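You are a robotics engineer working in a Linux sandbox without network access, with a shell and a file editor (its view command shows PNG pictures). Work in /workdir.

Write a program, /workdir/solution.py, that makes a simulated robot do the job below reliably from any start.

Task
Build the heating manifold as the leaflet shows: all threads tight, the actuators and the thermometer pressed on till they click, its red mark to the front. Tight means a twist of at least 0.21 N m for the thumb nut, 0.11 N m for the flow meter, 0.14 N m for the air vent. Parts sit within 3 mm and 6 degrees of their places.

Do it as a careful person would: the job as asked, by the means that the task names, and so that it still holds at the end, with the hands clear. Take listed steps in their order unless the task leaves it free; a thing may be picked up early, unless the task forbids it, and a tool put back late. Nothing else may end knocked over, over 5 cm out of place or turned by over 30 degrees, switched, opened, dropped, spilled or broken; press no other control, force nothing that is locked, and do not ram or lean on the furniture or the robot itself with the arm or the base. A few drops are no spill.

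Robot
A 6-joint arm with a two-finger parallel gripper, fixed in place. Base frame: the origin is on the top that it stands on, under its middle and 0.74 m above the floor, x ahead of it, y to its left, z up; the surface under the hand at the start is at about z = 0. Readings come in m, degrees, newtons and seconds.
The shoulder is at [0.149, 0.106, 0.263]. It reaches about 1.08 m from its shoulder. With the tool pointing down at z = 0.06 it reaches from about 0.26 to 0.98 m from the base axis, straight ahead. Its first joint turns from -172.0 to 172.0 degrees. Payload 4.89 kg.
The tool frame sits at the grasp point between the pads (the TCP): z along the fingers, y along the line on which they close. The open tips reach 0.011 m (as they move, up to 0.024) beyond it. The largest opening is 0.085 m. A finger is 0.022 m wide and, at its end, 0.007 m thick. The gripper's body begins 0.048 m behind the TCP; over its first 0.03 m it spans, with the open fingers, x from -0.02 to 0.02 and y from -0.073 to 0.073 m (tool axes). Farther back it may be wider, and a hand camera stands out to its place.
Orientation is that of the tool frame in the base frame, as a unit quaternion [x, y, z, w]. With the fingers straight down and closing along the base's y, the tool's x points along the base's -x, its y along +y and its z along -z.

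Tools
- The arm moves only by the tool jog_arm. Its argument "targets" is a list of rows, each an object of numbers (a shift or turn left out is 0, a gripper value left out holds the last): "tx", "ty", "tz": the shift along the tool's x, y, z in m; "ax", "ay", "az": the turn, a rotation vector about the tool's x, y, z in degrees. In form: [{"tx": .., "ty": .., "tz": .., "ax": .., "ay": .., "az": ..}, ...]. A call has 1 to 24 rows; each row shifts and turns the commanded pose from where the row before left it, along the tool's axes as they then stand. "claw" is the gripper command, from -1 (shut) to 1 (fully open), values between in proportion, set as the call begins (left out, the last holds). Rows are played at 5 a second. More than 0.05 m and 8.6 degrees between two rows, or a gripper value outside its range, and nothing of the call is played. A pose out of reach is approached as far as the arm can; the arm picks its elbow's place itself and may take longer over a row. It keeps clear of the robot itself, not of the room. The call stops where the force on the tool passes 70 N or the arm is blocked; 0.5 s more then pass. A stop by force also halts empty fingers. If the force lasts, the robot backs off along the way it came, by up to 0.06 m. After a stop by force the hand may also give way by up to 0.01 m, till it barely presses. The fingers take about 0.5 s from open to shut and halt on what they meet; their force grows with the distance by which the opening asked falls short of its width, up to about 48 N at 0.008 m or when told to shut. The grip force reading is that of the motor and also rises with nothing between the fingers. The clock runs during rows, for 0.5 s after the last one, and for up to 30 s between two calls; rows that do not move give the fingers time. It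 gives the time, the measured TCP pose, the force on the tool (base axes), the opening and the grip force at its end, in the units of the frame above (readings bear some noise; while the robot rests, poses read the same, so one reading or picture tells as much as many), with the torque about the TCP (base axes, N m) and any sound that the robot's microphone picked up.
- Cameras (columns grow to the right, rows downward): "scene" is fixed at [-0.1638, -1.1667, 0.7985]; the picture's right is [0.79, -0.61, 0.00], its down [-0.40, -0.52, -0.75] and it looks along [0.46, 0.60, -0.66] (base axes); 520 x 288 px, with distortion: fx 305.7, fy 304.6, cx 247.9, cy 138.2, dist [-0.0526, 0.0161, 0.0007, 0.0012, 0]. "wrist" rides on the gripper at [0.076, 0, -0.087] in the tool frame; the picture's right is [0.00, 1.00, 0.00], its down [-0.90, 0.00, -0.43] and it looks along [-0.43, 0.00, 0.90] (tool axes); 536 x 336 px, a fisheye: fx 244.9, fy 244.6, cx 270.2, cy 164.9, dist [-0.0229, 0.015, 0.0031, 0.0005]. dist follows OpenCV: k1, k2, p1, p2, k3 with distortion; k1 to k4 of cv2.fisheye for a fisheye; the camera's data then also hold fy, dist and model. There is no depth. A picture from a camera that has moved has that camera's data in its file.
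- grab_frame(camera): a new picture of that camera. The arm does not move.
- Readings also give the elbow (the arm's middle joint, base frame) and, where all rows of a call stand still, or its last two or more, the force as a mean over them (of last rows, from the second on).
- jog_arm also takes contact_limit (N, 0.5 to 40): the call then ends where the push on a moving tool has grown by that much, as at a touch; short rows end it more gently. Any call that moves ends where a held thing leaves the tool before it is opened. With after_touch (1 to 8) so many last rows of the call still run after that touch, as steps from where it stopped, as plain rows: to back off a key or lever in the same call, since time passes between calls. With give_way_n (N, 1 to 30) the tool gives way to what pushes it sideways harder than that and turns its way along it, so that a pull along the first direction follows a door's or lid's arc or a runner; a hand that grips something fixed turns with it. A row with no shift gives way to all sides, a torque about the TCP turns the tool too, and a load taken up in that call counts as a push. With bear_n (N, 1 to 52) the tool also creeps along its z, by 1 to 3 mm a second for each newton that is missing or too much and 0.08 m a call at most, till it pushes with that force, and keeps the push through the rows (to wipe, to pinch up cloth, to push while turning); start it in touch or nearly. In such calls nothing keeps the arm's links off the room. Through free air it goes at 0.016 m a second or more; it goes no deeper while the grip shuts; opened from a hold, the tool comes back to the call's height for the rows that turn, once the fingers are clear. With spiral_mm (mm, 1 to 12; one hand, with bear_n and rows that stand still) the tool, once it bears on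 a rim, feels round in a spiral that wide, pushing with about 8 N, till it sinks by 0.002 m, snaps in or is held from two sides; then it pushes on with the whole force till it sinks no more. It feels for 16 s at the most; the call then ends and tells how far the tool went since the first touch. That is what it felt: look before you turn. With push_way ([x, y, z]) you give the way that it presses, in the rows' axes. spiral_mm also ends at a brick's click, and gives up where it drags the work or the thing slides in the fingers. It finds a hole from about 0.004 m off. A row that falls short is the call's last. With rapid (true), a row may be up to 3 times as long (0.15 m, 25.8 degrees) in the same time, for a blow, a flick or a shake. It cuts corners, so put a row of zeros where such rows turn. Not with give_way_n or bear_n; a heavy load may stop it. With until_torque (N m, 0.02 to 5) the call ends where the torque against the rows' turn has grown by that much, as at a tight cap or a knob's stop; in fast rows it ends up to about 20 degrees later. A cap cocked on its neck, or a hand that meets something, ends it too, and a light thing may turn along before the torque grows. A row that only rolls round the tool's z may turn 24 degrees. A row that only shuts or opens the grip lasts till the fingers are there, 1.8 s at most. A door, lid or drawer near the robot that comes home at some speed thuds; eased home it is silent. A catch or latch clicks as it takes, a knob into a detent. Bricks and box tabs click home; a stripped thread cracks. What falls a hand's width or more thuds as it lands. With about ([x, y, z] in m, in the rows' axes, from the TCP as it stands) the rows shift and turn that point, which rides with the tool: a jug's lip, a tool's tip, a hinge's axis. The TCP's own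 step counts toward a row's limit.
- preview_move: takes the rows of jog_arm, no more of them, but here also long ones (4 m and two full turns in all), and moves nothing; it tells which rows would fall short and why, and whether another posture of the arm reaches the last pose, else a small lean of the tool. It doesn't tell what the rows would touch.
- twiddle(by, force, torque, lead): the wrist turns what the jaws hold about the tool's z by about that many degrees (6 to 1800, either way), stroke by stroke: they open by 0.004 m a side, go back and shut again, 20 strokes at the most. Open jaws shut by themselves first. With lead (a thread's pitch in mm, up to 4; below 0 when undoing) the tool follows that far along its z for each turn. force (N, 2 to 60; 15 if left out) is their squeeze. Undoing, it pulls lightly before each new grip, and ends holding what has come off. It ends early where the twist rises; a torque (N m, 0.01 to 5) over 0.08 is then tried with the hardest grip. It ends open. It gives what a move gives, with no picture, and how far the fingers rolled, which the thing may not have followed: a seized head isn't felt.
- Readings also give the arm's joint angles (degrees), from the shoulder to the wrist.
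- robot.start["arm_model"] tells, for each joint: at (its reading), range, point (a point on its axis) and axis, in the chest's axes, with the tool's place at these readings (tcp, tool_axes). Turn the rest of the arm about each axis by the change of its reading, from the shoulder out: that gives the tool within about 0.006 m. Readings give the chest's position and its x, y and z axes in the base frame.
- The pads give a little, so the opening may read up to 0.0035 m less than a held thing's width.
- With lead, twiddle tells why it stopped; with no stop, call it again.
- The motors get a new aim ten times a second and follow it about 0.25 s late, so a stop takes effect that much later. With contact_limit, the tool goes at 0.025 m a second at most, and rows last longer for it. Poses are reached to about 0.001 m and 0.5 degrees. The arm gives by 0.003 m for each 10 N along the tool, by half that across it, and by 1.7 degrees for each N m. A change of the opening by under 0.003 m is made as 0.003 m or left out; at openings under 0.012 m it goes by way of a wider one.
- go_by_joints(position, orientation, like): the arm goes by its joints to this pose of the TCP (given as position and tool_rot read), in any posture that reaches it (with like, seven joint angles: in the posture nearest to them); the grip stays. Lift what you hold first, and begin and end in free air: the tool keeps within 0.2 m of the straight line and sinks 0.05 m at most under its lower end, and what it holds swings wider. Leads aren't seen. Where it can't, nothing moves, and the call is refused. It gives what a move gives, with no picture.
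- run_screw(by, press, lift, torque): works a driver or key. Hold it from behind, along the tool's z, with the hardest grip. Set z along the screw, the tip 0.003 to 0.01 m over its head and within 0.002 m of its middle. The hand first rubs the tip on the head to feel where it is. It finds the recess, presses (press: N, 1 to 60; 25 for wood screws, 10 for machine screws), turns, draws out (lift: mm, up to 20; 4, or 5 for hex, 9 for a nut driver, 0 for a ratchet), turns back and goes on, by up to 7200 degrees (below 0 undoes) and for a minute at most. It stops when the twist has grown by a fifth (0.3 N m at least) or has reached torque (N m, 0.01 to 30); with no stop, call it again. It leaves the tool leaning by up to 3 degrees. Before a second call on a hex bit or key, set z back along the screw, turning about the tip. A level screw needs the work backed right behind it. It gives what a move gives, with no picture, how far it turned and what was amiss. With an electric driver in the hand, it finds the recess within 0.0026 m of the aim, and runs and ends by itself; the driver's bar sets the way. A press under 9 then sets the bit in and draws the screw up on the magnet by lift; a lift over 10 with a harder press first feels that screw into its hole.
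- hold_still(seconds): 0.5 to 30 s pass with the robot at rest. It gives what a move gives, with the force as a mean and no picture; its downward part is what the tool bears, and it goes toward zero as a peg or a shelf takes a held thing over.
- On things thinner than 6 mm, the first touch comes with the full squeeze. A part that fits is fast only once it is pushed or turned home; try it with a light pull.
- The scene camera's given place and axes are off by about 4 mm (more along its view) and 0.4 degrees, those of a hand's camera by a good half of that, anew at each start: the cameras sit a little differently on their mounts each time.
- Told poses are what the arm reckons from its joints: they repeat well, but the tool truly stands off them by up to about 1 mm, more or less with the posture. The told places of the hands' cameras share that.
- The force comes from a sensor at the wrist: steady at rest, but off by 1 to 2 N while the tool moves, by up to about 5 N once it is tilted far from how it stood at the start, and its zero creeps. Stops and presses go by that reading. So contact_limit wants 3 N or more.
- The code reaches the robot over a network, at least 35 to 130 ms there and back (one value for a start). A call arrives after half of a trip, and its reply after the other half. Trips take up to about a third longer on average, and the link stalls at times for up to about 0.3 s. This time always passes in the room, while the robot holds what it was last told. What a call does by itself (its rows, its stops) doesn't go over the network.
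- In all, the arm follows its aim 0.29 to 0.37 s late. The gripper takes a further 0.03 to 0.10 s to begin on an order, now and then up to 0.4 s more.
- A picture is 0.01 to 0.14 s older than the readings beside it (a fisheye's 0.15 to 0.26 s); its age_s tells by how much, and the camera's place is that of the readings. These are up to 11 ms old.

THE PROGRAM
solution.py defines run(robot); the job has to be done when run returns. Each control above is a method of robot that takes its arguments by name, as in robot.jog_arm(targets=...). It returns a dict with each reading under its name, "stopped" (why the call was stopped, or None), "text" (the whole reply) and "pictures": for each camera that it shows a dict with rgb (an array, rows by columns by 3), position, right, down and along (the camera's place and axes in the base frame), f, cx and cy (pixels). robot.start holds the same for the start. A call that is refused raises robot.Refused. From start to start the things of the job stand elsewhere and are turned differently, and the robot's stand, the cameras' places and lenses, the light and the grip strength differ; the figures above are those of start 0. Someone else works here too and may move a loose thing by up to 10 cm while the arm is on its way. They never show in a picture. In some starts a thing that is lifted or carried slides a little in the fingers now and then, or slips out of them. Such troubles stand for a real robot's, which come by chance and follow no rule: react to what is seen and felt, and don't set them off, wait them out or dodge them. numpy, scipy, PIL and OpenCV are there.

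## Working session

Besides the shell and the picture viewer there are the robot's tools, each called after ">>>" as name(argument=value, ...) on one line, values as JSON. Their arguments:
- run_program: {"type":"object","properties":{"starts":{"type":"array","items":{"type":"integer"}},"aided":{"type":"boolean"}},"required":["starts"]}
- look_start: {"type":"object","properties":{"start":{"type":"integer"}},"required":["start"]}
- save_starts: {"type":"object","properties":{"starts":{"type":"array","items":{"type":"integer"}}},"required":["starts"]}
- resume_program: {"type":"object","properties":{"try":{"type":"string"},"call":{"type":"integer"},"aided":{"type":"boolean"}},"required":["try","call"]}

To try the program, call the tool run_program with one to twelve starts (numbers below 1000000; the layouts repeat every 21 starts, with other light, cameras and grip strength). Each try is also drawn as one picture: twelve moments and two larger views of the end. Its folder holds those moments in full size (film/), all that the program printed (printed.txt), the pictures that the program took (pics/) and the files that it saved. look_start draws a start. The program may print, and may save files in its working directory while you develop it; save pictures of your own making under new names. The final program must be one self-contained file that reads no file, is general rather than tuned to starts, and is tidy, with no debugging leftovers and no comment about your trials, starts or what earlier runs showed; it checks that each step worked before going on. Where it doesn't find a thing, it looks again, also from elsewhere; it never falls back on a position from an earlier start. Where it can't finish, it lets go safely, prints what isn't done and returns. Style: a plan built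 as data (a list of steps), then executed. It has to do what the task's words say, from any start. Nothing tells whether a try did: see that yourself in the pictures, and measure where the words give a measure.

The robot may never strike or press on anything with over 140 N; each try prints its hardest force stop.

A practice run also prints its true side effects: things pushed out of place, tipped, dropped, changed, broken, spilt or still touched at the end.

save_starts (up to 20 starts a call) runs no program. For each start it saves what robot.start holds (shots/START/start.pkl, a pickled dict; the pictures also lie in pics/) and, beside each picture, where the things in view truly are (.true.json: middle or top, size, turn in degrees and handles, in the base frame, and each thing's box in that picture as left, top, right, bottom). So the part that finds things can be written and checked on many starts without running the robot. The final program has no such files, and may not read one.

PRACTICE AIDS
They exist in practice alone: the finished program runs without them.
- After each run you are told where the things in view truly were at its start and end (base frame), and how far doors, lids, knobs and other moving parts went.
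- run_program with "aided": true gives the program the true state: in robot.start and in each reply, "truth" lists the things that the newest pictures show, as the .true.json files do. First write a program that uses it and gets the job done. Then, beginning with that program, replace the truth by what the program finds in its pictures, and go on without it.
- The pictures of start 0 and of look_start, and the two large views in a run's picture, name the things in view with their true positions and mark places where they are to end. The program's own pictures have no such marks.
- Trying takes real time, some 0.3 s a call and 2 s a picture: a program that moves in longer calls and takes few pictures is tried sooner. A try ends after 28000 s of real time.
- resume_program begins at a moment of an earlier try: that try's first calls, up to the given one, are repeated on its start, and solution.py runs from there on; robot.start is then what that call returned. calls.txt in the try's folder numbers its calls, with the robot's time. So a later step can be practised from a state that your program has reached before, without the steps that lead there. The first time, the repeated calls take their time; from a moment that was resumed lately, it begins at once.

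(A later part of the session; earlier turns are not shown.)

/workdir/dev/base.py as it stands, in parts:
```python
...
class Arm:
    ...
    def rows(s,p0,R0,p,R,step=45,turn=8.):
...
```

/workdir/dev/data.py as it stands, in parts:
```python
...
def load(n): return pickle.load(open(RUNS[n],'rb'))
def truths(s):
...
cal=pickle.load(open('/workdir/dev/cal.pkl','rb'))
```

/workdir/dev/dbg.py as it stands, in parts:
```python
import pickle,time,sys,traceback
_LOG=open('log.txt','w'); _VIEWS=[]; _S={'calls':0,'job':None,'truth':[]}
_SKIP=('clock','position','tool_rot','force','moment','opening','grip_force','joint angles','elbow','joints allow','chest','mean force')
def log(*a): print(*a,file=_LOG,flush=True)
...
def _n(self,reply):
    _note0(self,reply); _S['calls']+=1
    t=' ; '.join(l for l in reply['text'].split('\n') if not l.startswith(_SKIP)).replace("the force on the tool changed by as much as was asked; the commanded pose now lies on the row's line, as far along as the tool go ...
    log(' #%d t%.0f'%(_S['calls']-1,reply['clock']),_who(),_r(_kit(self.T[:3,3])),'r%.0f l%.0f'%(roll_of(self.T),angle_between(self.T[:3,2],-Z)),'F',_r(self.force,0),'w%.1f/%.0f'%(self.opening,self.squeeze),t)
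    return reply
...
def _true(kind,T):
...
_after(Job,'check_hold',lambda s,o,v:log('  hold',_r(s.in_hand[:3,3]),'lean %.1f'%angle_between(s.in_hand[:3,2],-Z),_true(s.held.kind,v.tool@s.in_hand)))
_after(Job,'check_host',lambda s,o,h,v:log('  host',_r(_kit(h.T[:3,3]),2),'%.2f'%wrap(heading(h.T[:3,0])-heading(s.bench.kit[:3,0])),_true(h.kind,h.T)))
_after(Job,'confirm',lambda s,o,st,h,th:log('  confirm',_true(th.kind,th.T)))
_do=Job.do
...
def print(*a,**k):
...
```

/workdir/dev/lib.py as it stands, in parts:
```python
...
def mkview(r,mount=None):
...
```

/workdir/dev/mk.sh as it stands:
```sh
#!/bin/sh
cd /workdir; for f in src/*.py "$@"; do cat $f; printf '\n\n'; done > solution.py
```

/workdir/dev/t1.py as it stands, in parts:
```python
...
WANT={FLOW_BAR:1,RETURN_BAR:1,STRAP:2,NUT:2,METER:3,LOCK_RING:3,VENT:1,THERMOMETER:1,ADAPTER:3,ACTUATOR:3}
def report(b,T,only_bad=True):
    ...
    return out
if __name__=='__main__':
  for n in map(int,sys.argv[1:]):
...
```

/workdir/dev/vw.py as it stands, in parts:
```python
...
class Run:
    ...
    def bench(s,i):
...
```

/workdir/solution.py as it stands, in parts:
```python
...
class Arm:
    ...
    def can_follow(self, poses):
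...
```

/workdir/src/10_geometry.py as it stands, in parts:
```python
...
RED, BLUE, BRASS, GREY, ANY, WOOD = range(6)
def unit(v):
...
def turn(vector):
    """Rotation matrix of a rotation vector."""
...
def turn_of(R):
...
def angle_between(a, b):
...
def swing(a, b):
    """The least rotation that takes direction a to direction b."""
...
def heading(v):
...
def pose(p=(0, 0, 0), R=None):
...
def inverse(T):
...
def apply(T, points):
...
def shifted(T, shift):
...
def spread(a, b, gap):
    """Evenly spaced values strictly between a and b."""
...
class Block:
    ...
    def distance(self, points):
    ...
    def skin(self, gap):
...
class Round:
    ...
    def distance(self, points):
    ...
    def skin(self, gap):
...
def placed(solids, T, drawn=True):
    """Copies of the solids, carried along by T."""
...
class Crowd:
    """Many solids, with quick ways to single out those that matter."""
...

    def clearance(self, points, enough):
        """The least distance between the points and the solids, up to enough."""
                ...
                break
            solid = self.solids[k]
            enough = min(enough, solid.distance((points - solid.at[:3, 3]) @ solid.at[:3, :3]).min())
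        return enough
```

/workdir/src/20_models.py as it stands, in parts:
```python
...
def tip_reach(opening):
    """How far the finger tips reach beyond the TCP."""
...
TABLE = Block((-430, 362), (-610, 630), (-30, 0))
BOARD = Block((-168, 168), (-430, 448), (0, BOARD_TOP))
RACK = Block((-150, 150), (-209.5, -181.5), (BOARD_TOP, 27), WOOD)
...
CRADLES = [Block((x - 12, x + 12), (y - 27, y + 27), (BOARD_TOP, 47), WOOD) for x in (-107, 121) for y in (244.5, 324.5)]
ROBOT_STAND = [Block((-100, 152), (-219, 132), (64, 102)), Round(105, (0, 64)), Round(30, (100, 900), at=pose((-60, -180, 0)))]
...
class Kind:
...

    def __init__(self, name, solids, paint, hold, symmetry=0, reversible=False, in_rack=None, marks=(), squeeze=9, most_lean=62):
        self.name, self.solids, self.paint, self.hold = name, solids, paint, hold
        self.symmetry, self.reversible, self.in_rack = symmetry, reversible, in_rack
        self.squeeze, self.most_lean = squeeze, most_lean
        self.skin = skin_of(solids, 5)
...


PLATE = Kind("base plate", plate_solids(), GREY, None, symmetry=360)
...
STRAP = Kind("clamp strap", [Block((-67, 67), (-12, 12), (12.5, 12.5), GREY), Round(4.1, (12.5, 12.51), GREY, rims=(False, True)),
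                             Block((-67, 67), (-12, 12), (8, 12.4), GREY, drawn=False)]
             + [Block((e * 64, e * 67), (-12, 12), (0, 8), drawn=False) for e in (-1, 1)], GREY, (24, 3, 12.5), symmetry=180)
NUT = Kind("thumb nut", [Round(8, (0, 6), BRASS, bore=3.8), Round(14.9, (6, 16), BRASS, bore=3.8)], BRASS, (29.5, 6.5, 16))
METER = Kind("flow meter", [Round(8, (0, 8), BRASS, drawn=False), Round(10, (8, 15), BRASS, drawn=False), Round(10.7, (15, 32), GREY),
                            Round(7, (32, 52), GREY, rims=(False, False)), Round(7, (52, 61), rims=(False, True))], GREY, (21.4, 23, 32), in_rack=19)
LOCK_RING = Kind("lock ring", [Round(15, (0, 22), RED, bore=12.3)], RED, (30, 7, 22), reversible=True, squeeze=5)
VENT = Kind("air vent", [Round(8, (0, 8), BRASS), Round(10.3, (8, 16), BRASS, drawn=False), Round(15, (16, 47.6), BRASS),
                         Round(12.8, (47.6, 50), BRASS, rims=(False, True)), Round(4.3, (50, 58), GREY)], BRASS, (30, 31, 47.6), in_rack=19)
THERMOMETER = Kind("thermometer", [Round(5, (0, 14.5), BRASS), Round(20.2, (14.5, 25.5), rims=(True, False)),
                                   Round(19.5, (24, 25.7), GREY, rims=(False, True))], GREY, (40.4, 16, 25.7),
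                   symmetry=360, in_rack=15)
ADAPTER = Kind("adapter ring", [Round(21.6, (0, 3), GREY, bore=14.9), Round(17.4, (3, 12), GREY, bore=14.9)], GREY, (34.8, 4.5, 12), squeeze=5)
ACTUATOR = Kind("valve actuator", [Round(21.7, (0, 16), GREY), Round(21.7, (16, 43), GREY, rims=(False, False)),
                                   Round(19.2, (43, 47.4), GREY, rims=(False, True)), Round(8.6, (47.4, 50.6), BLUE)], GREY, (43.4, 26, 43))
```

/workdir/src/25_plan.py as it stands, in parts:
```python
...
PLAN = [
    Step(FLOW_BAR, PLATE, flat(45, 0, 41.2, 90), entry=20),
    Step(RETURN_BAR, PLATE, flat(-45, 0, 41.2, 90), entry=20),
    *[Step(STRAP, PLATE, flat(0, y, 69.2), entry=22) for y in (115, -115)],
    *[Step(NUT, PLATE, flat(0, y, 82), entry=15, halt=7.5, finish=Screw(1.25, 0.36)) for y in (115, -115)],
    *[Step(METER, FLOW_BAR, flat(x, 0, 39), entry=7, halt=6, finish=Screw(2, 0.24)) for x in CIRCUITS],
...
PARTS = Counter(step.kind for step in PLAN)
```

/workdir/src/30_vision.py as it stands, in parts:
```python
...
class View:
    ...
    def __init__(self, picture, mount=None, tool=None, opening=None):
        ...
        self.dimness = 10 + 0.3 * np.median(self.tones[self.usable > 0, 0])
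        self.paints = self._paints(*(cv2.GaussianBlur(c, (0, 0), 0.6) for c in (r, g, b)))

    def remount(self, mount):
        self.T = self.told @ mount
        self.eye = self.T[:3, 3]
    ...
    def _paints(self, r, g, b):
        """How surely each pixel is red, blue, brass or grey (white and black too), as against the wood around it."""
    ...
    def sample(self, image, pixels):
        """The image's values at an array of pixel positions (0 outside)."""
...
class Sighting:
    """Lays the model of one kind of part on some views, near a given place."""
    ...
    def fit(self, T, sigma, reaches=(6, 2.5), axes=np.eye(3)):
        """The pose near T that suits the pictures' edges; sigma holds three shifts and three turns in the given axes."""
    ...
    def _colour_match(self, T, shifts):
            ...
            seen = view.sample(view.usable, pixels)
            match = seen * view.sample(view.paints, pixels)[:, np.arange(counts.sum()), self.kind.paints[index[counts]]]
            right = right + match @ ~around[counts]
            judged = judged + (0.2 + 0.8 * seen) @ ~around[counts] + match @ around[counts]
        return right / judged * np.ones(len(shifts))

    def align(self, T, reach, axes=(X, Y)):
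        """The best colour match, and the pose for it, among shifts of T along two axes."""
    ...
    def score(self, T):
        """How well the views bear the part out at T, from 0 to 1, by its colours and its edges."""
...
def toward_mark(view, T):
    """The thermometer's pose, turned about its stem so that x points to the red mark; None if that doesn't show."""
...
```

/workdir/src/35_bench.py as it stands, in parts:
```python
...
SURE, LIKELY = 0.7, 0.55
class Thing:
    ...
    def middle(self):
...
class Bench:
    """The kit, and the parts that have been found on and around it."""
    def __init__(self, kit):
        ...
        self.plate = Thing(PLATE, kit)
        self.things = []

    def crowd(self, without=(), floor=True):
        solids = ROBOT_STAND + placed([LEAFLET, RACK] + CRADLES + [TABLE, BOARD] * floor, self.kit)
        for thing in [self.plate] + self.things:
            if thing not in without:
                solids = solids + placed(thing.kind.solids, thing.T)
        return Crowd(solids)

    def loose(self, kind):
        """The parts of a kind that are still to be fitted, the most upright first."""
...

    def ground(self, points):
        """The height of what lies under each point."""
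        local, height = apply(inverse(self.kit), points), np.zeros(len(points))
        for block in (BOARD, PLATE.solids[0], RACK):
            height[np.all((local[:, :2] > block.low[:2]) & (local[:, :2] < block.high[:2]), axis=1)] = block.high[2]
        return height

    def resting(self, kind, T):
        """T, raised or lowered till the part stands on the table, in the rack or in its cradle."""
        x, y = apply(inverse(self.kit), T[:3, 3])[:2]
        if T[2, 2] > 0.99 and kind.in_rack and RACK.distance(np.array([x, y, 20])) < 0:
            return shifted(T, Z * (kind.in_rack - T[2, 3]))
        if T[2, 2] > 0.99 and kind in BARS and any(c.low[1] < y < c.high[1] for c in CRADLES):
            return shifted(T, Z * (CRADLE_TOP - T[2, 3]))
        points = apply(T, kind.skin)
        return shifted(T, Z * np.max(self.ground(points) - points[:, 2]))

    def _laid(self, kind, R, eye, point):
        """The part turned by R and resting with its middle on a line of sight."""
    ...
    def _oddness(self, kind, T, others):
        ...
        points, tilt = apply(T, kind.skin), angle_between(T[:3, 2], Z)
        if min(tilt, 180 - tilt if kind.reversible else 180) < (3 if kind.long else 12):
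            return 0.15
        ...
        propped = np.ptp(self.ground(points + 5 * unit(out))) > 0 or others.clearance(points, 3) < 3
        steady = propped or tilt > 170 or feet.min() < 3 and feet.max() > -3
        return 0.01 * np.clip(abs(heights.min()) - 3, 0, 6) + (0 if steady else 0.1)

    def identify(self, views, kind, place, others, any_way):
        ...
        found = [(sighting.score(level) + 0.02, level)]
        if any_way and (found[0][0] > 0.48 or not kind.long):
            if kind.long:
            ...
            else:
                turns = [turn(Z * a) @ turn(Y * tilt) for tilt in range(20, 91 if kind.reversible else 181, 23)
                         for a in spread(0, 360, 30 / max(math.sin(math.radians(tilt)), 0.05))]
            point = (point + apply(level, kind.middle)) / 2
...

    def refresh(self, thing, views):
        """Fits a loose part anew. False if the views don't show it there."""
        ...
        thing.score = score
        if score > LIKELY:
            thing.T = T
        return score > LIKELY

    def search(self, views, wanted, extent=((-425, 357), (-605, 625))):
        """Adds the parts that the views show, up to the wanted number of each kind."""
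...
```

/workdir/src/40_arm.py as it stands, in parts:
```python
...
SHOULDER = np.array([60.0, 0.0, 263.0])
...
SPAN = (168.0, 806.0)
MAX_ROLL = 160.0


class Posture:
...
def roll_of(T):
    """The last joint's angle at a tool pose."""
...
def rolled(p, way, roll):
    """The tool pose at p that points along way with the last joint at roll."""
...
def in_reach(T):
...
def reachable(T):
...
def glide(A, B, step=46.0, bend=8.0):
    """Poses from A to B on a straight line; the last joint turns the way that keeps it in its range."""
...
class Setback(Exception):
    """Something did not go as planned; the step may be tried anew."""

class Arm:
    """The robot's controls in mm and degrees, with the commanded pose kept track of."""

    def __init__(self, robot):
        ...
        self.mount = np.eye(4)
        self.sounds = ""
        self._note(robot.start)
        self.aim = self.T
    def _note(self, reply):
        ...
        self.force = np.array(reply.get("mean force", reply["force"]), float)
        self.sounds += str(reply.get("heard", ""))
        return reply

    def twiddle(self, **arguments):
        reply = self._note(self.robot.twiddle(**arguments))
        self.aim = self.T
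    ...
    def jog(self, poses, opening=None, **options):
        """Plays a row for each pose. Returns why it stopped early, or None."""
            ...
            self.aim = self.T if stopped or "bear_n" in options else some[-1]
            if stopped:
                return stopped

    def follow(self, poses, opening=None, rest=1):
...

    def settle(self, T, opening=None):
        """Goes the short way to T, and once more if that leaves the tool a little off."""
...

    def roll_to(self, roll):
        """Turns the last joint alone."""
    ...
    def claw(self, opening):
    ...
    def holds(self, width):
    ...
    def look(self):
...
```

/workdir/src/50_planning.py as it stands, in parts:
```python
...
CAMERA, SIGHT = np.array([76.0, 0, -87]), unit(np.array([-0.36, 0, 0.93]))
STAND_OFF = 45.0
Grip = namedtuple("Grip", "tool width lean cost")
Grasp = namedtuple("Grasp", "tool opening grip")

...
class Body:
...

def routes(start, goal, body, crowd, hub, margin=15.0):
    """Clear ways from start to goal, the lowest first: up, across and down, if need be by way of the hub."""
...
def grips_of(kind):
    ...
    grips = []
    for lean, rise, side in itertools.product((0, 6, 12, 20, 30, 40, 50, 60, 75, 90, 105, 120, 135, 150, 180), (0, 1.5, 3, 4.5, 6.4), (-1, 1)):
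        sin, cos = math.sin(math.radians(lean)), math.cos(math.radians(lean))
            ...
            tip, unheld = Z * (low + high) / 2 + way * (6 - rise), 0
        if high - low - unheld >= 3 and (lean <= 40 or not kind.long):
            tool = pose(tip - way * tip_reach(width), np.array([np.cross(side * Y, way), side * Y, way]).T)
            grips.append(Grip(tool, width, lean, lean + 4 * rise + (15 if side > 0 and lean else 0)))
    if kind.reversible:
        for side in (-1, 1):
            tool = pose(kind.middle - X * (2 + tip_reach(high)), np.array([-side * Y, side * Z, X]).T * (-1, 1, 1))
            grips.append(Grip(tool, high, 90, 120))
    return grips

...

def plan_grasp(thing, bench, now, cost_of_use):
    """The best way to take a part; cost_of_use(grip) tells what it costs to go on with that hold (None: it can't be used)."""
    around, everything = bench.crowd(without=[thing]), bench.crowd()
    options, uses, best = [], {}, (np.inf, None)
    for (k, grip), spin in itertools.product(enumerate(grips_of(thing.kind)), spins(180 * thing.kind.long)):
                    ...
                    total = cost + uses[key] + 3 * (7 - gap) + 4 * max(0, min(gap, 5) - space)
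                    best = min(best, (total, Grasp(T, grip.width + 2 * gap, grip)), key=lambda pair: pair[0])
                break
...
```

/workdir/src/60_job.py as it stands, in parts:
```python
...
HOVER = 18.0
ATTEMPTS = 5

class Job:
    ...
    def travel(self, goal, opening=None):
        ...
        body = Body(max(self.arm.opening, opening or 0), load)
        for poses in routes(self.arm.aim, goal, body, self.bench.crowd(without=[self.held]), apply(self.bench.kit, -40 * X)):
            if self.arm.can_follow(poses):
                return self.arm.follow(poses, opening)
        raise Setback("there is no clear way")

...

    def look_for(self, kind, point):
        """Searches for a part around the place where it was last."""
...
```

View /workdir/v/s0.png

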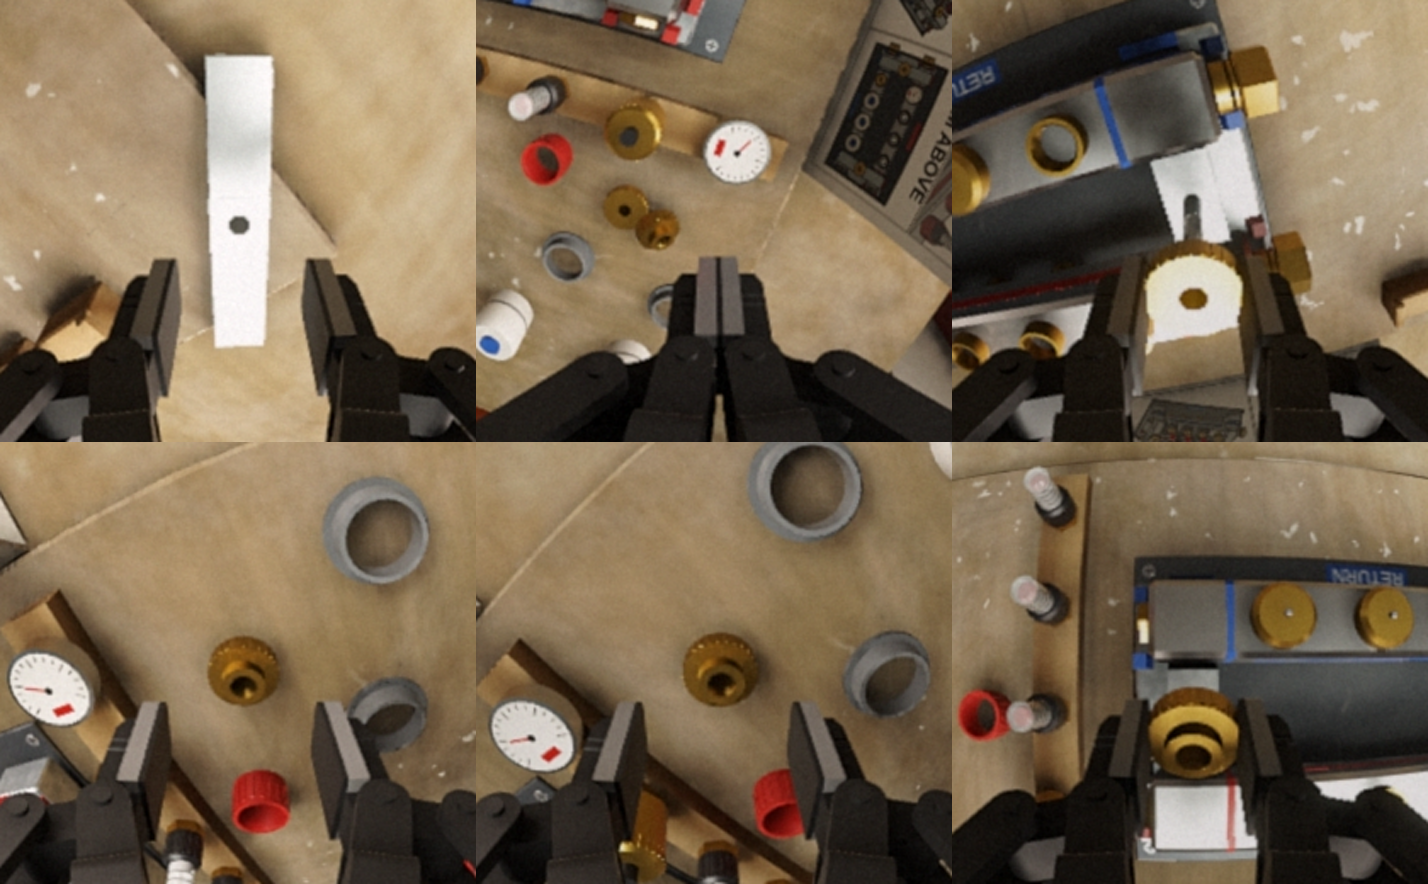

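```bash
cd /workdir && cat > dev/ed.py <<'EOF'
def sub(f,a,b):
    f='/workdir/src/'+f if '/' not in f else f
    s=open(f).read(); assert s.count(a)==1,(f,s.count(a),a); open(f,'w').write(s.replace(a,b,1))
def cut(f,a,b,new):
    """replace from the start of a up to the start of b"""
    f='/workdir/src/'+f if '/' not in f else f
    s=open(f).read(); assert s.count(a)==1,(f,s.count(a),a); i=s.index(a); j=len(s) if b is None else s.index(b,i); open(f,'w').write(s[:i]+new+s[j:])
EOF
cd dev; python3 - <<'EOF'
from ed import *
# geometry
sub('10_geometry.py','''    def clearance(self, points, enough):''','''    def _distances(self, k, points):
        solid = self.solids[k]
        return solid.distance((points - solid.at[:3, 3]) @ solid.at[:3, :3])

    def room(self, points):
        """For each point, its distance from the nearest solid."""
        return np.min([self._distances(k, points) for k in range(len(self.solids))], axis=0)

    def tops(self, points, below):
        """For each point, the top of the highest solid over or under it that ends below some height."""
        heights = np.zeros(len(points))
        near = np.all((self.low < points.max(0))[:, :2] & (self.high > points.min(0))[:, :2], axis=1)
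        for k in np.flatnonzero(near & (self.high[:, 2] < below)):
            over = self._distances(k, points * (1, 1, 0) + Z * self.high[k, 2]) < 0.2
            heights = np.maximum(heights, over * self.high[k, 2])
        return heights

    def clearance(self, points, enough):''')
sub('10_geometry.py','''            solid = self.solids[k]
            enough = min(enough, solid.distance((points - solid.at[:3, 3]) @ solid.at[:3, :3]).min())''','''            enough = min(enough, self._distances(k, points).min())''')
# models
sub('20_models.py','squeeze=9, most_lean=62):','squeeze=9, most_lean=62, rests=(0,)):')
sub('20_models.py','self.squeeze, self.most_lean = squeeze, most_lean','self.squeeze, self.most_lean, self.rests = squeeze, most_lean, rests')
sub('20_models.py','BRASS, (29.5, 6.5, 16))','BRASS, (29.5, 6.5, 16),\n           most_lean=22, rests=(0, 15, 30, 60, 90))')
sub('20_models.py','(21.4, 23, 32), in_rack=19)','(21.4, 23, 32),\n             in_rack=19, most_lean=3, rests=(0, 90))')
sub('20_models.py','reversible=True, squeeze=5)','reversible=True, squeeze=5, rests=(0, 15, 90))')
sub('20_models.py','(30, 31, 47.6), in_rack=19)','(30, 31, 47.6),\n            in_rack=19, most_lean=3, rests=(0, 90))')
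sub('20_models.py','symmetry=360, in_rack=15)','symmetry=360, in_rack=15, most_lean=22, rests=(44, 60, 75))')
sub('20_models.py','(34.8, 4.5, 12), squeeze=5)','(34.8, 4.5, 12),\n               squeeze=5, most_lean=22, rests=(0, 15, 30, 45, 60))')
sub('20_models.py','GREY, (43.4, 26, 43))','GREY, (43.4, 26, 43),\n                most_lean=52, rests=(0, 15, 90))')
# vision
sub('30_vision.py','''        self.paints = self._paints(*(cv2.GaussianBlur(c, (0, 0), 0.6) for c in (r, g, b)))
''','''        self.paints = self._paints(*(cv2.GaussianBlur(c, (0, 0), 0.6) for c in (r, g, b)))
        self.may_be = self.paints.copy()  # brass in a glare shows white
        self.may_be[..., BRASS] = np.maximum(self.paints[..., BRASS], np.clip((self.tones[..., 0] - 200) / 30, 0, 0.8))
''')
sub('30_vision.py','''            match = seen * view.sample(view.paints, pixels)[:, np.arange(counts.sum()), self.kind.paints[index[counts]]]
            right = right + match @ ~around[counts]
            judged = judged + (0.2 + 0.8 * seen) @ ~around[counts] + match @ around[counts]''','''            inside, outside = (seen * view.sample(paints, pixels)[:, np.arange(counts.sum()), self.kind.paints[index[counts]]]
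                               for paints in (view.may_be, view.paints))
            right = right + inside @ ~around[counts]
            judged = judged + (0.2 + 0.8 * seen) @ ~around[counts] + outside @ around[counts]''')
# bench
sub('35_bench.py','''        self.things = []

''','''        self.things = []
        self.supports = Crowd(placed([BOARD, RACK] + CRADLES + PLATE.solids, kit))

    def mark_fitted(self, thing):
        thing.fitted = True
        self.supports = Crowd(self.supports.solids + placed(thing.kind.solids, thing.T))

''')
cut('35_bench.py','    def ground(self, points):','    def resting','''    def ground(self, points):
        """The height of what lies under each point of a part."""
        return self.supports.tops(points, max(points[:, 2].mean() + 8, RACK.high[2] + 1))

    def free_spots(self, radius, crowd):
        """Level places with room for a part and the hand, the best first."""
        spots = apply(self.kit, np.mgrid[-360:300:25, -540:560:25, 0:1].reshape(3, -1).T)
        heights = np.array([self.supports.tops(spots + turn(Z * a) @ X * (radius + 15), 30) for a in range(0, 360, 30)])
        spots[:, 2] = heights[0]
        room = np.minimum(crowd.room(spots + Z * 10) - radius, 70)
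        costs = 0.1 * np.abs(np.linalg.norm((spots - SHOULDER)[:, :2], axis=1) - 480) - room
        good = (np.ptp(heights, axis=0) == 0) & (room > 20)
        return [spot for spot in spots[good][np.argsort(costs[good])] if in_reach(rolled(spot + Z * 30, -Z, 0))]

''')
sub('35_bench.py','''for tilt in range(20, 91 if kind.reversible else 181, 23)
                         for a in spread(0, 360, 30 / max(math.sin(math.radians(tilt)), 0.05))]''','''for tilt in np.arange(22.5, 91 if kind.reversible else 160, 22.5)
                         for a in spread(0, 360, 30 / math.sin(math.radians(tilt)))]''')
sub('35_bench.py','''        if any_way and (found[0][0] > 0.48 or not kind.long):''','''        if any_way and not kind.long and not kind.reversible:
            T = sighting.align(self._laid(kind, turn(Y * 180), eye, point), 12)[1]
            T = sighting.fit(self.resting(kind, T), (5, 5, 0, 0, 0, 0), (5, 3, 2.5))
            found.append((sighting.score(T), T))
        if any_way and (found[0][0] > 0.48 or not kind.long):''')
sub('35_bench.py','''        if min(tilt, 180 - tilt if kind.reversible else 180) < (3 if kind.long else 12):''','''        if min(tilt, 180 - tilt) < (3 if kind.long else 12):''')
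sub('35_bench.py','propped or tilt > 170 or feet','propped or feet')
sub('35_bench.py','''        if score > LIKELY:
            thing.T = T
        return score > LIKELY
''','''        there = score > (LIKELY - 0.1 if np.linalg.norm(apply(T, thing.kind.middle) - thing.middle) < 4 else LIKELY)
        if there:
            thing.T = T
        return there
''')
# arm
sub('40_arm.py','''class Arm:''','''class OutOfTime(Exception):
    """The job has taken far longer than it should."""


class Arm:''')
sub('40_arm.py','''MAX_ROLL = 160.0
''','''MAX_ROLL = 160.0
PATIENCE = 3600.0
''')
sub('40_arm.py','''        self.sounds += str(reply.get("heard", ""))
''','''        self.sounds += str(reply.get("heard", ""))
        if reply["clock"] > self.deadline:
            self.deadline = math.inf
            raise OutOfTime("the time is up")
''')
sub('40_arm.py','''        self.sounds = ""
        self._note''','''        self.sounds, self.deadline = "", robot.start["clock"] + PATIENCE
        self._note''')
sub('40_arm.py','''            if stopped:
                return stopped
''','''            if stopped and "left the tool" in stopped:
                raise Setback("it slipped out of the fingers")
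            if stopped:
                return stopped
''')
cut('40_arm.py','    def settle(','    def roll_to','''    def withdraw(self, T):
        """Goes straight to T; after a push, that takes a second go."""
        self.follow(glide(self.aim, T, step=15))
        if np.linalg.norm((self.T - T)[:3, 3]) > 2:
            self.aim = self.T
            self.follow(glide(self.aim, T, step=15))

    def feel_to(self, T, step=2.5):
        """Moves to T till there is a touch, and tells whether there was one."""
        return bool(self.jog(glide(self.aim, T, step, 3) + [T], contact_limit=5))

    def advance(self, goal, way, free, beyond=0.0, point=(0, 0, 0)):
        """Feels its way along a line to goal and beyond. Returns how far short of goal it ends.

        Up to free mm before goal, it pauses to steer a point of the tool onto its line."""
        for left in free + np.array([6.5, 3.5, 1.5, 0]):
            self.aim = self.T
            touched = self.feel_to(shifted(goal, -way * left), 5)
            if touched or np.linalg.norm(np.cross(apply(goal, point) - apply(self.T, point), way)) < 0.35:
                break
        if not touched:
            self.feel_to(shifted(self.aim, way * ((goal - self.T)[:3, 3] @ way + beyond)))
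        return (goal - self.T)[:3, 3] @ way

''')
# planning
sub('50_planning.py','Grasp = namedtuple("Grasp", "tool opening grip")','Grasp = namedtuple("Grasp", "tool opening grip use")')
sub('50_planning.py','(0, 1.5, 3, 4.5, 6.4)','(0, 1.5, 3, 4.5, 5.5)')
sub('50_planning.py','''    if kind.reversible:
        for side in (-1, 1):
            tool = pose(kind.middle - X * (2 + tip_reach(high)), np.array([-side * Y, side * Z, X]).T * (-1, 1, 1))
            grips.append(Grip(tool, high, 90, 120))
''','''    if kind is STRAP:
        grips += [grip._replace(tool=shifted(grip.tool, X * off), cost=grip.cost + abs(off) / 2) for grip in grips for off in (-45, -28, -12, 12, 28, 45)]
    if kind.reversible:
        for side in (-1, 1):
            tool = pose(kind.middle - X * (2 + tip_reach(high)), np.array([side * Y, side * Z, X]).T)
            grips.append(Grip(tool, high, 90, 120))
''')
sub('50_planning.py','''    around, everything = bench.crowd(without=[thing]), bench.crowd()
''','''    around = Crowd(bench.crowd(without=[thing], floor=False).solids + placed([TABLE, BOARD], shifted(bench.kit, -Z)))
    everything = Crowd(around.solids + placed(thing.kind.solids, thing.T))
''')
sub('50_planning.py','Grasp(T, grip.width + 2 * gap, grip))','Grasp(T, grip.width + 2 * gap, grip, uses[key]))')
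s=open('/workdir/src/50_planning.py').read()
s+='''

def rests_for(kind, tool):
    """How a part may be put down with a hold, as pairs of a cost and its rotation, the best first."""
    way = tool[:3, 2]
    axis = unit(np.cross(way, Z)) if abs(way[2]) < 0.99 else tool[:3, 1]
    rests = [(tilt, turn(axis * side * tilt)) for tilt in kind.rests for side in (-1, 1)[:1 + bool(tilt)]]
    return sorted(((REGRASP + tilt + 0.3 * angle_between(R @ way, -Z), R) for tilt, R in rests if (R @ way)[2] < -0.47), key=lambda pair: pair[0])


def plan_resting(thing, in_hand, width, bench, now, cost_of_use):
    """Tool poses for putting a held part down where it can be taken with a better hold."""
    kind, crowd = thing.kind, bench.crowd(without=[thing])
    spots = bench.free_spots(kind.radius, bench.crowd(without=[thing], floor=False))
    for (cost, R), spot in itertools.product(rests_for(kind, inverse(in_hand)), spots[:40:2]):
        places = [bench.resting(kind, pose(spot + Z * 15) @ spin @ pose(-R @ kind.middle, R)) for spin in spins(30)]
        T = plan_placing(in_hand, width, places, 30, crowd, roll_of(now))[1]
        if T is None:
            continue
        if R[2, 2] < 0.1:
            grasp = plan_grasp(Thing(kind, T @ in_hand), bench, T, cost_of_use, thing)
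            if grasp is None or grasp.use > REGRASP + 80:
                continue
        yield T
'''
s=s.replace('STAND_OFF = 45.0\n','STAND_OFF = 45.0\nREGRASP = 60.0\n')
s=s.replace('def plan_grasp(thing, bench, now, cost_of_use):','def plan_grasp(thing, bench, now, cost_of_use, instead_of=None):').replace('around = Crowd(bench.crowd(without=[thing], floor','around = Crowd(bench.crowd(without=[thing, instead_of], floor')
open('/workdir/src/50_planning.py','w').write(s)
# job
cut('60_job.py','    def look_for(',None,'''    def lose(self, thing, point):
        """Forgets where a part was, and searches for it around a point."""
        self.bench.things.remove(thing)
        x, y = apply(inverse(self.bench.kit), point)[:2]
        bearing = heading(self.arm.aim[:3, 0])
        views = sum((self.look_at(point * (1, 1, 0), 290, bearing + by) for by in (0, 100)), [])
        self.bench.search(views, {thing.kind: PARTS[thing.kind]}, ((x - 200, x + 200), (y - 200, y + 200)))

    # ---- taking and putting

    def placing(self, step, thing, in_hand, width):
        """The cost and the tool pose for bringing a part to its halt with a given hold, or (None, None)."""
        if angle_between(in_hand[:3, 2], -Z) > step.kind.most_lean + (3 if self.held else 0):
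            return None, None
        places = [shifted(self.seat(step), Z * step.halt) @ spin for spin in spins(step.kind.symmetry)]
        return plan_placing(in_hand, width, places, step.entry - step.halt + HOVER, self.bench.crowd(without=[thing]),
                            -60 if isinstance(step.finish, Screw) else roll_of(self.arm.aim))

    def cost_of_use(self, step, thing, grip):
        """What it takes to go on with a hold: setting the part in place, or else putting it down to take it anew."""
        cost = self.placing(step, thing, inverse(grip.tool), grip.width)[0]
        return cost if cost is not None else next((cost for cost, _ in rests_for(thing.kind, grip.tool)), None)

    def approach(self, step, thing):
        """Brings the open hand before a part and makes sure of how that lies. Returns the grasp, or None if there is none."""
        arm, views = self.arm, []
        for _ in range(6):
            grasp = plan_grasp(thing, self.bench, arm.aim, functools.partial(self.cost_of_use, step, thing))
            if grasp is not None:
                before = grasp.tool @ pose(-Z * STAND_OFF)
                off = inverse(arm.aim) @ before
                there = np.linalg.norm(off[:3, 3]) < 10 and np.linalg.norm(turn_of(off[:3, :3])) < 20
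            if len(views) < 2 and (grasp is None or views and thing.tilt > 10):
                views += self.look_at(thing.middle, 175, heading(arm.aim[:3, 0]) + 100 * len(views))
            elif grasp is None:
                return None
            elif views and there:
                if np.linalg.norm(off[:3, 3]) > 2 or np.linalg.norm(turn_of(off[:3, :3])) > 2 or abs(arm.opening - grasp.opening) > 3:
                    arm.follow(glide(arm.aim, before), grasp.opening)
                return grasp
            else:
                self.travel(before, grasp.opening)
                views.append(arm.look())
            if views and not self.bench.refresh(thing, views):
                self.lose(thing, thing.middle)
                raise Setback("it isn't where it was")
        return None

    def take(self, thing, grasp):
        arm, way, self.width = self.arm, grasp.tool[:3, 2], grasp.grip.width
        tips = apply(grasp.tool, Body(self.width).fingers)
        to_ground = np.min(tips[:, 2] - self.bench.supports.tops(tips, tips[:, 2].min() + 2)) < 3
        if arm.advance(grasp.tool, way, 8, 4 * to_ground) < 3:
            arm.claw(self.width - thing.kind.squeeze)
        if not arm.holds(self.width):
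            arm.claw(grasp.opening)
            arm.withdraw(grasp.tool @ pose(-Z * STAND_OFF))
            raise Setback("the fingers missed it")
        self.held, self.in_hand = thing, pose((inverse(arm.T) @ grasp.tool)[:3, 3] * (1, 0, 1)) @ inverse(grasp.grip.tool)
        arm.follow([shifted(arm.aim, Z * height) for height in (4, 10, 20)], rest=0)

    def fetch(self, step):
        if not self.bench.loose(step.kind):
            self.survey({step.kind: PARTS[step.kind]})
        for thing in self.bench.loose(step.kind):
            grasp = self.approach(step, thing)
            if grasp is not None:
                return self.take(thing, grasp)
        raise Setback("there is none that the hand can get at")

    def let_go(self, lift):
        here = self.arm.T
        self.held.T, self.held = here @ self.in_hand, None
        self.arm.claw(self.width + 8)
        self.arm.withdraw(shifted(here, Z * lift))

    def put_down(self, step):
        """Puts the held part on a free place, as upright as may be."""
        thing = self.held
        for T in plan_resting(thing, self.in_hand, self.width, self.bench, self.arm.aim, functools.partial(self.cost_of_use, step, thing)):
            self.travel(shifted(T, Z * 20))
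            self.arm.feel_to(shifted(T, -Z * 12))
            self.let_go(30)
            if thing.tilt < 65 and 0 in thing.kind.rests:
                thing.T = self.bench.resting(thing.kind, pose(thing.T[:3, 3], swing(thing.T[:3, 2], Z) @ thing.T[:3, :3]))
            return
        raise Setback("there is no place to put it down")

    def check_hold(self, view):
        """Corrects the part's pose in the hand from a picture."""
        kind, T = self.held.kind, view.tool @ self.in_hand
        if not self.arm.holds(self.width):
            raise Setback("it slipped out of the fingers")
        sighting = Sighting([view], kind, T, Crowd(ROBOT_STAND))
        T = sighting.fit(T, (1.5, 1, 0.5, 0.1, 1, 0.1), (4, 2.5), view.tool[:3, :3])
        if kind is THERMOMETER:
            marked = toward_mark(view, T)
            T = T if marked is None else marked
        self.in_hand, self.held.T = inverse(view.tool) @ T, T

    def check_host(self, step, view):
        """Corrects the pose of what a part goes onto from a picture."""
        host = self.host(step)
        sighting = Sighting([view], host.kind, host.T, self.bench.crowd(without=[host], floor=False))
        host.T = sighting.fit(host.T, (1.5, 1.5, 0.2, 0, 0, 0.5), (4, 2.5))

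    def insert(self, step):
        """Brings the held part over its seat and down to its halt. False if that can't be done with this hold."""
        arm, depth = self.arm, step.entry - step.halt
        for looks in range(4):
            goal = self.placing(step, self.held, self.in_hand, self.width)[1]
            if goal is None:
                return False
            hover = shifted(goal, Z * (depth + HOVER))
            off = inverse(arm.aim) @ hover
            if looks and np.linalg.norm(off[:3, 3]) < 3 and np.linalg.norm(turn_of(off[:3, :3])) < 5:
                break
            self.travel(hover)
            view = arm.look()
            self.check_hold(view)
            self.check_host(step, view)
        if arm.advance(goal, -Z, depth + 3.5, 3, self.in_hand[:3, 3]) > 3:
            arm.press(10, spiral_mm=3)
            arm.feel_to(shifted(arm.aim, Z * (goal[2, 3] - 3 - arm.aim[2, 3])))
        if arm.T[2, 3] - goal[2, 3] > 3:
            arm.withdraw(shifted(arm.T, Z * (hover[2, 3] - arm.T[2, 3])))
            raise Setback("it doesn't go in")
        return True

    # ---- making fast

    def reach_down(self, point, opening, roll):
        """Comes straight down till the finger tips are at a point. Returns how far above it a touch stopped them."""
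        goal = rolled(point + Z * tip_reach(opening), -Z, roll)
        self.travel(shifted(goal, Z * 35), opening)
        return self.arm.advance(goal, -Z, 14)

    def screw(self, step, thing):
        arm, (width, low, _) = self.arm, thing.kind.hold
        if self.held and (angle_between(self.in_hand[:3, 2], -Z) > 4 or np.linalg.norm(self.in_hand[:2, 3]) > 2):
            self.let_go(35)
        if not self.held and self.reach_down(shifted(self.seat(step), Z * (step.halt + low + 1))[:3, 3], width + 10, -60) > 3:
            arm.withdraw(shifted(arm.T, Z * 35))
            raise Setback("the fingers met something")
        self.held = None
        for _ in range(math.ceil(step.halt / step.finish.lead / 2.5) + 1):
            text = arm.twiddle(by=900, force=15, torque=step.finish.torque, lead=step.finish.lead)["text"]
            if "stopped" in text:
                break
        arm.claw(width + 10)
        arm.withdraw(shifted(arm.T, Z * 50))
        if "rose to the torque" not in text:
            raise Setback("it doesn't come tight")

    def press(self, step, thing):
        arm = self.arm
        arm.sounds = ""
        if self.held:
            arm.press(20)
            self.let_go(45)
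        if "snap" not in arm.sounds:
            self.reach_down(apply(self.seat(step), Z * thing.kind.skin[:, 2].max()), 0, roll_of(arm.aim))
            above = shifted(arm.T, Z * 35)
            for force in step.finish.forces:
                if "snap" not in arm.sounds:
                    arm.press(force)
            arm.withdraw(above)
        if "snap" not in arm.sounds:
            raise Setback("it doesn't click")

    def confirm(self, step, thing):
        view = self.arm.look()
        start = min((self.seat(step) @ spin for spin in spins(step.kind.symmetry)), key=lambda T: -T[:3, 0] @ thing.T[:3, 0])
        sighting = Sighting([view], step.kind, start, self.bench.crowd(without=[thing], floor=False))
        thing.T = sighting.fit(start, (1.5, 1.5, 0, 0, 0, 1), (4, 2.5)) if step.kind.long else start
        self.bench.mark_fitted(thing)

    # ---- the steps

    def host(self, step):
        return next(thing for thing in [self.bench.plate] + self.bench.things if thing.kind is step.host)

    def seat(self, step):
        return self.host(step).T @ step.seat

    def attempt(self, step):
        """One go at a step. False if the part had to be put down first."""
        if self.held is None:
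            self.fetch(step)
        thing = self.held
        if not self.insert(step):
            self.put_down(step)
            return False
        if isinstance(step.finish, Screw):
            self.screw(step, thing)
        elif isinstance(step.finish, Press):
            self.press(step, thing)
        else:
            self.let_go(step.entry + HOVER + 10)
        self.confirm(step, thing)
        return True

    def recover(self):
        arm = self.arm
        if self.held is not None and not arm.holds(self.width):
            thing, self.held = self.held, None
            point = apply(arm.T @ self.in_hand, thing.kind.middle)
            arm.claw(self.width + 6)
            arm.withdraw(shifted(arm.T, Z * 25))
            self.lose(thing, point)

    def do(self, step):
        """Tries a step till it is done. Tells whether it is."""
        for _ in range(ATTEMPTS):
            try:
                self.recover()
                if self.attempt(step):
                    return True
            except Setback as setback:
                print(f"{step.kind.name}: {setback}")
        return False


def run(robot):
    job = Job(robot)
    job.survey(PARTS, job.find_kit())
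    for step in PLAN:
        if not job.do(step):
            print("Not done:", step.kind.name)
            break
    job.arm.follow(glide(job.arm.aim, raised(job.arm.aim, 260)))
''')
sub('60_job.py','ATTEMPTS = 5','ATTEMPTS = 7')
f='/workdir/dev/dbg.py'
sub(f,"lambda s,o,h,v:log('  host',","lambda s,o,st,v:(lambda h:log('  host',")
sub(f,"_true(h.kind,h.T)))","_true(h.kind,h.T)))(s.host(st)))")
sub(f,"lambda s,o,st,h,th:","lambda s,o,st,th:")
sub(f,"import pickle,time,sys,traceback\n","import pickle,time,sys,traceback\nPATIENCE=2000\n")
sub(f,"    t=' ; '.join(l for l in reply['text'].split('\\n') if not l.startswith(_SKIP))","    if _S['calls']>2500: raise SystemError('too many calls')\n    t=' ; '.join(l for l in reply['text'].split('\\n') if not l.startswith(_SKIP+('stops so far',)))")
EOF
cat > t8.py <<'EOF'
from t1 import *
def surveyed(n):
    f=f'/tmp/bench{n}.pkl'; KIND={k.name:k for k in WANT}
    if not os.path.exists(f):
        s=load(n);K,M=cal[n]; b=Bench(K); b.search([mkview(r,M) for r in s[1:10]],WANT)
        for r in s[10:]:
            c=np.array(near(r,truths(s))['centre'])*1000; th=min([x for x in b.things if x.kind.name==r['name']],key=lambda x:np.linalg.norm(x.middle-c)); b.refresh(th,[mkview(r,M)])
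        print('  ',len(b.things)," | ".join(x for x in report(b,truths(s)) if not(x[-2:] in("d0","d1","d2") or " t0" in x[-3:])))
        pickle.dump((K,[(t.kind.name,t.T) for t in b.things]),open(f,'wb'))
    K,L=pickle.load(open(f,'rb')); b=Bench(K); b.things=[Thing(KIND[k],T) for k,T in L]; return b
class FakeArm: pass
def fake(b):
    j=Job.__new__(Job); j.bench=b; j.held=None; j.arm=FakeArm(); j.arm.aim=rolled(apply(b.kit,(0,0,250)),-Z,0); return j
def route(j,goal,opening,load=None):
    r=next(routes(j.arm.aim,goal,Body(opening,load),j.bench.crowd(without=[j.held]),apply(j.bench.kit,(-40,0,0))),None); j.arm.aim=goal; return '' if r else ' NOROUTE'
def play(j,st,th):
    b=j.bench; out=''
    for _ in range(4):
        use=functools.partial(j.cost_of_use,st,th); g=plan_grasp(th,b,j.arm.aim,use)
        if g is None: return out+' NONE t%.0f %s'%(th.tilt,np.round(apply(inverse(b.kit),th.middle)))
        if g.grip.cost>20 or g.use>30: out+=' t%.0f l%d c%d/%.0f'%(th.tilt,g.grip.lean,g.grip.cost,g.use)
        out+=route(j,g.tool@pose(-Z*45),g.opening); j.arm.aim=shifted(g.tool,Z*20); j.held=th; H=inverse(g.grip.tool); load=apply(H,st.kind.skin[::3])
        T=j.placing(st,th,H,g.grip.width)[1]
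        if T is not None:
            out+=route(j,shifted(T,Z*(st.entry+18-st.halt)),g.grip.width,load); j.held=None; j.arm.aim=shifted(T,Z*(st.entry+28)); return out
        T=next(plan_resting(th,H,g.grip.width,b,j.arm.aim,use),None)
        if T is None: j.held=None; return out+' NOREST'
        out+=route(j,shifted(T,Z*20),g.grip.width,load); j.held=None; th.T=T@H; j.arm.aim=shifted(T,Z*30); out+=' rest t%.0f %s'%(th.tilt,np.round(apply(inverse(b.kit),th.middle))[:2])
        if th.tilt<65 and 0 in th.kind.rests: th.T=b.resting(th.kind,pose(th.T[:3,3],swing(th.T[:3,2],Z)@th.T[:3,:3]))
    return out+' LOOP'
if __name__=='__main__':
  for n in map(int,sys.argv[1:]):
    b=surveyed(n); j=fake(b); out=[]; t0=time.time()
    for st in PLAN:
        if not b.loose(st.kind): out.append('MISSING'); continue
        th=b.loose(st.kind)[0]; o=play(j,st,th)
        if o: out.append(st.kind.name[:6]+o)
        th.T=j.seat(st); b.mark_fitted(th)
    print(n,'%.0f s'%(time.time()-t0),' | '.join(out))
EOF
rm /tmp/bench*.pkl; (python3 t8.py 0 1 2 3 4 6 7 > /tmp/a.txt 2>&1 &  python3 t8.py 9 11 15 17 18 19 > /tmp/b.txt 2>&1; wait); cat /tmp/a.txt /tmp/b.txt
```

```text
   20 clamp  0.84 d2 t9/6 | thumb  0.85 d2 t19/18
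0 3 s clamp  t0 l20 c26/2 | thumb  t19 l40 c40/72 rest t0 [215. 460.]
   20 clamp  0.85 d1 t10/5 | lock r 0.81 d2 t90/90
1 4 s clamp  t0 l30 c30/2 | clamp  t10 l0 c22/1 | lock r t90 l75 c81/93 rest t15 [215. 535.]
   20 clamp  0.85 d0 t6/5 | thumb  0.79 d3 t28/0 | adapte 0.65 d1 t27/23
2 3 s clamp  t0 l30 c30/2
   20 clamp  0.88 d1 t7/5 | thumb  0.80 d2 t28/0 | lock r 0.80 d3 t90/90
3 4 s clamp  t0 l20 c26/2 | lock r t90 l75 c75/93 rest t15 [215. 435.] | adapte t0 l30 c45/69 rest t0 [215. 435.]
   20 clamp  0.85 d2 t5/6 | lock r 0.79 d1 t29/29 | adapte 0.70 d1 t36/33 | thumb  0.85 d0 t68/68
4 3 s clamp  t0 l20 c26/2 | thumb  t68 l75 c108/93 rest t15 [215. 510.]
   20 clamp  0.87 d1 t3/0 | lock r 0.77 d0 t33/33 | adapte 0.77 d1 t28/26
6 3 s clamp  t0 l20 c26/2 | adapte t28 l40 c40/72 rest t0 [215. 460.]
   20 clamp  0.87 d2 t6/8
7 2 s clamp  t0 l20 c26/2 | valve  t0 l30 c30/4
   20 clamp  0.85 d1 t6/5 | clamp  0.84 d1 t7/5 | lock r 0.79 d1 t87/90
9 4 s clamp  t7 l0 c22/0 | lock r t87 l120 c120/159 rest t90 [-360.   10.] t90 l50 c50/3
   20 clamp  0.86 d1 t7/5 | thumb  0.84 d1 t60/58 | adapte 0.71 d1 t38/29
11 3 s clamp  t0 l30 c30/2 | clamp  t7 l0 c22/1 | thumb  t60 l40 c40/72 rest t0 [215. 485.] | lock r NOROUTE NOROUTE
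   20 clamp  0.84 d1 t7/5 | clamp  0.84 d2 t5/5 | lock r 0.83 d1 t86/90
15 2 s clamp  NONE t7 [-75. 451.  12.] | lock r t86 l50 c50/0
   20 clamp  0.86 d1 t6/5 | lock r 0.90 d0 t87/90 | adapte 0.65 d1 t21/18
17 3 s clamp  t0 l20 c26/2 | thumb  t0 l20 c35/0 | lock r t87 l105 c105/154 rest t90 [215. 460.] t90 l50 c50/3
   20 clamp  0.85 d2 t6/5 | lock r 0.80 d2 t88/90 | lock r 0.78 d2 t87/90
18 4 s clamp  t0 l20 c26/2 | clamp  t6 l0 c22/1 | lock r t88 l40 c40/2 | lock r t87 l90 c120/150 rest t90 [-360.   10.] t90 l50 c50/1
   20 clamp  0.86 d1 t5/5 | thumb  0.84 d2 t90/90
19 3 s clamp  t5 l20 c42/66 rest t0 [215. 535.] | thumb  t90 l75 c81/93 rest t15 [215. 535.]
```

```bash
cd /workdir/dev && python3 - <<'EOF'
from ed import *
sub('35_bench.py','np.mgrid[-360:300:25, -540:560:25, 0:1]','np.mgrid[-300:260:25, -500:510:25, 0:1]')
sub('35_bench.py','axis=1) - 480) - room','axis=1) - 480) + 0.08 * np.linalg.norm(spots - self.kit[:3, 3], axis=1) - room')
EOF
cat > t9.py <<'EOF'
from t8 import *
b=surveyed(15); j=fake(b)
for st in PLAN[:2]:
    th=b.loose(st.kind)[0]; th.T=j.seat(st); b.mark_fitted(th)
th=[t for t in b.loose(STRAP) if apply(inverse(b.kit),th.middle)[0]<1000]
for t in th: print(np.round(inverse(b.kit)@t.T,2)[:3].tolist(), np.round(t.middle))
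th=min(th,key=lambda t:t.middle[0]); around=b.crowd(without=[th]); rows=[]
for g in grips_of(STRAP):
    for sp in spins(180):
        T=th.T@sp@g.tool
        if all(reachable(P) for P in (T,T@pose(-Z*45),shifted(T,Z*20))): rows.append((round(float(Body(24).clearance(T,around,8)),1),g.lean,g.cost,np.round(g.tool[:3,3]).tolist()))
print(sorted(rows)[::-1][:8])
b=surveyed(11); j=fake(b)
th=min(b.loose(LOCK_RING),key=lambda t:t.middle[0]); print(th.middle)
for z in (40,60,90,130,170,220):
    T=rolled(th.middle*(1,1,0)+Z*z,-Z,0); print(z,in_reach(T),round(float(Body(44).clearance(T,b.crowd(),50)),1))
EOF
python3 t9.py
```

```text
[[-0.78, -0.62, -0.06, 114.86], [0.62, -0.78, 0.06, 452.26], [-0.08, 0.01, 1.0, 7.82]] [435. -67.  14.]
[[-0.23, -0.97, 0.06, -75.21], [0.97, -0.23, 0.11, 450.28], [-0.09, 0.08, 0.99, 6.15]] [246. -68.  12.]
[(-0.1, 30, 52.5, [-52.0, 0.0, 30.0]), (-1.6, 30, 44.0, [-35.0, 0.0, 30.0]), (-3.0, 30, 36.0, [-19.0, 0.0, 30.0])]
[ 105.40307362 -394.27133853   11.        ]
40 True 7.1
60 True 13.9
90 True 13.9
130 True 13.9
170 True 13.9
220 True 13.9
```

```bash
cd /workdir/dev && python3 - <<'EOF'
from ed import *
sub('50_planning.py','''        if high - low - unheld >= 3 and (lean <= 40 or not kind.long):''','''        if (lean <= 40 and high - low - rise >= 4 + 2 * sin) if kind.long else high - low - unheld >= 3:''')
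sub('50_planning.py','def routes(start, goal, body, crowd, hub, margin=15.0):','def routes(start, goal, body, crowd, hub, margin):')
sub('60_job.py','''        for poses in routes(self.arm.aim, goal, body, self.bench.crowd(without=[self.held]), apply(self.bench.kit, -40 * X)):
            if self.arm.can_follow(poses):
                return self.arm.follow(poses, opening)
''','''        for margin in (15, 5):
            for poses in routes(self.arm.aim, goal, body, self.bench.crowd(without=[self.held]), apply(self.bench.kit, -40 * X), margin):
                if self.arm.can_follow(poses):
                    return self.arm.follow(poses, opening)
''')
sub('/workdir/dev/t8.py',"r=next(routes(j.arm.aim,goal,Body(opening,load),j.bench.crowd(without=[j.held]),apply(j.bench.kit,(-40,0,0))),None)","r=next((r for m in (15,5) for r in routes(j.arm.aim,goal,Body(opening,load),j.bench.crowd(without=[j.held]),apply(j.bench.kit,(-40,0,0)),m)),None)")
EOF
python3 t8.py 0 1 9 11 15 17 18 19; cd ..; dev/mk.sh dev/dbg.py; python3 -m py_compile solution.py
```

```text
0 3 s clamp  t0 l20 c26/2 | thumb  t19 l40 c40/72 rest t0 [-225.   50.]
1 4 s clamp  t0 l30 c30/2 | clamp  t10 l0 c22/1 | lock r t90 l75 c81/93 rest t15 [-225.    0.]
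9 4 s clamp  t7 l0 c22/0 | lock r t87 l120 c120/159 rest t90 [-225.    0.] t90 l30 c45/8
11 3 s clamp  t0 l30 c30/2 | clamp  t7 l0 c22/1 | thumb  t60 l40 c40/72 rest t0 [-225.  -75.]
15 3 s clamp  t7 l40 c46/0 | lock r t86 l50 c50/0
17 3 s clamp  t0 l20 c26/2 | thumb  t0 l20 c35/0 | lock r t87 l105 c105/154 rest t90 [-225.   50.] t90 l60 c60/3
18 3 s clamp  t0 l20 c26/2 | clamp  t6 l0 c22/1 | lock r t88 l40 c40/2 | lock r t87 l90 c120/150 rest t90 [-225.    0.] t90 l50 c50/0
19 3 s clamp  t5 l30 c48/0 | thumb  t90 l75 c81/93 rest t15 [-250.    0.]
```

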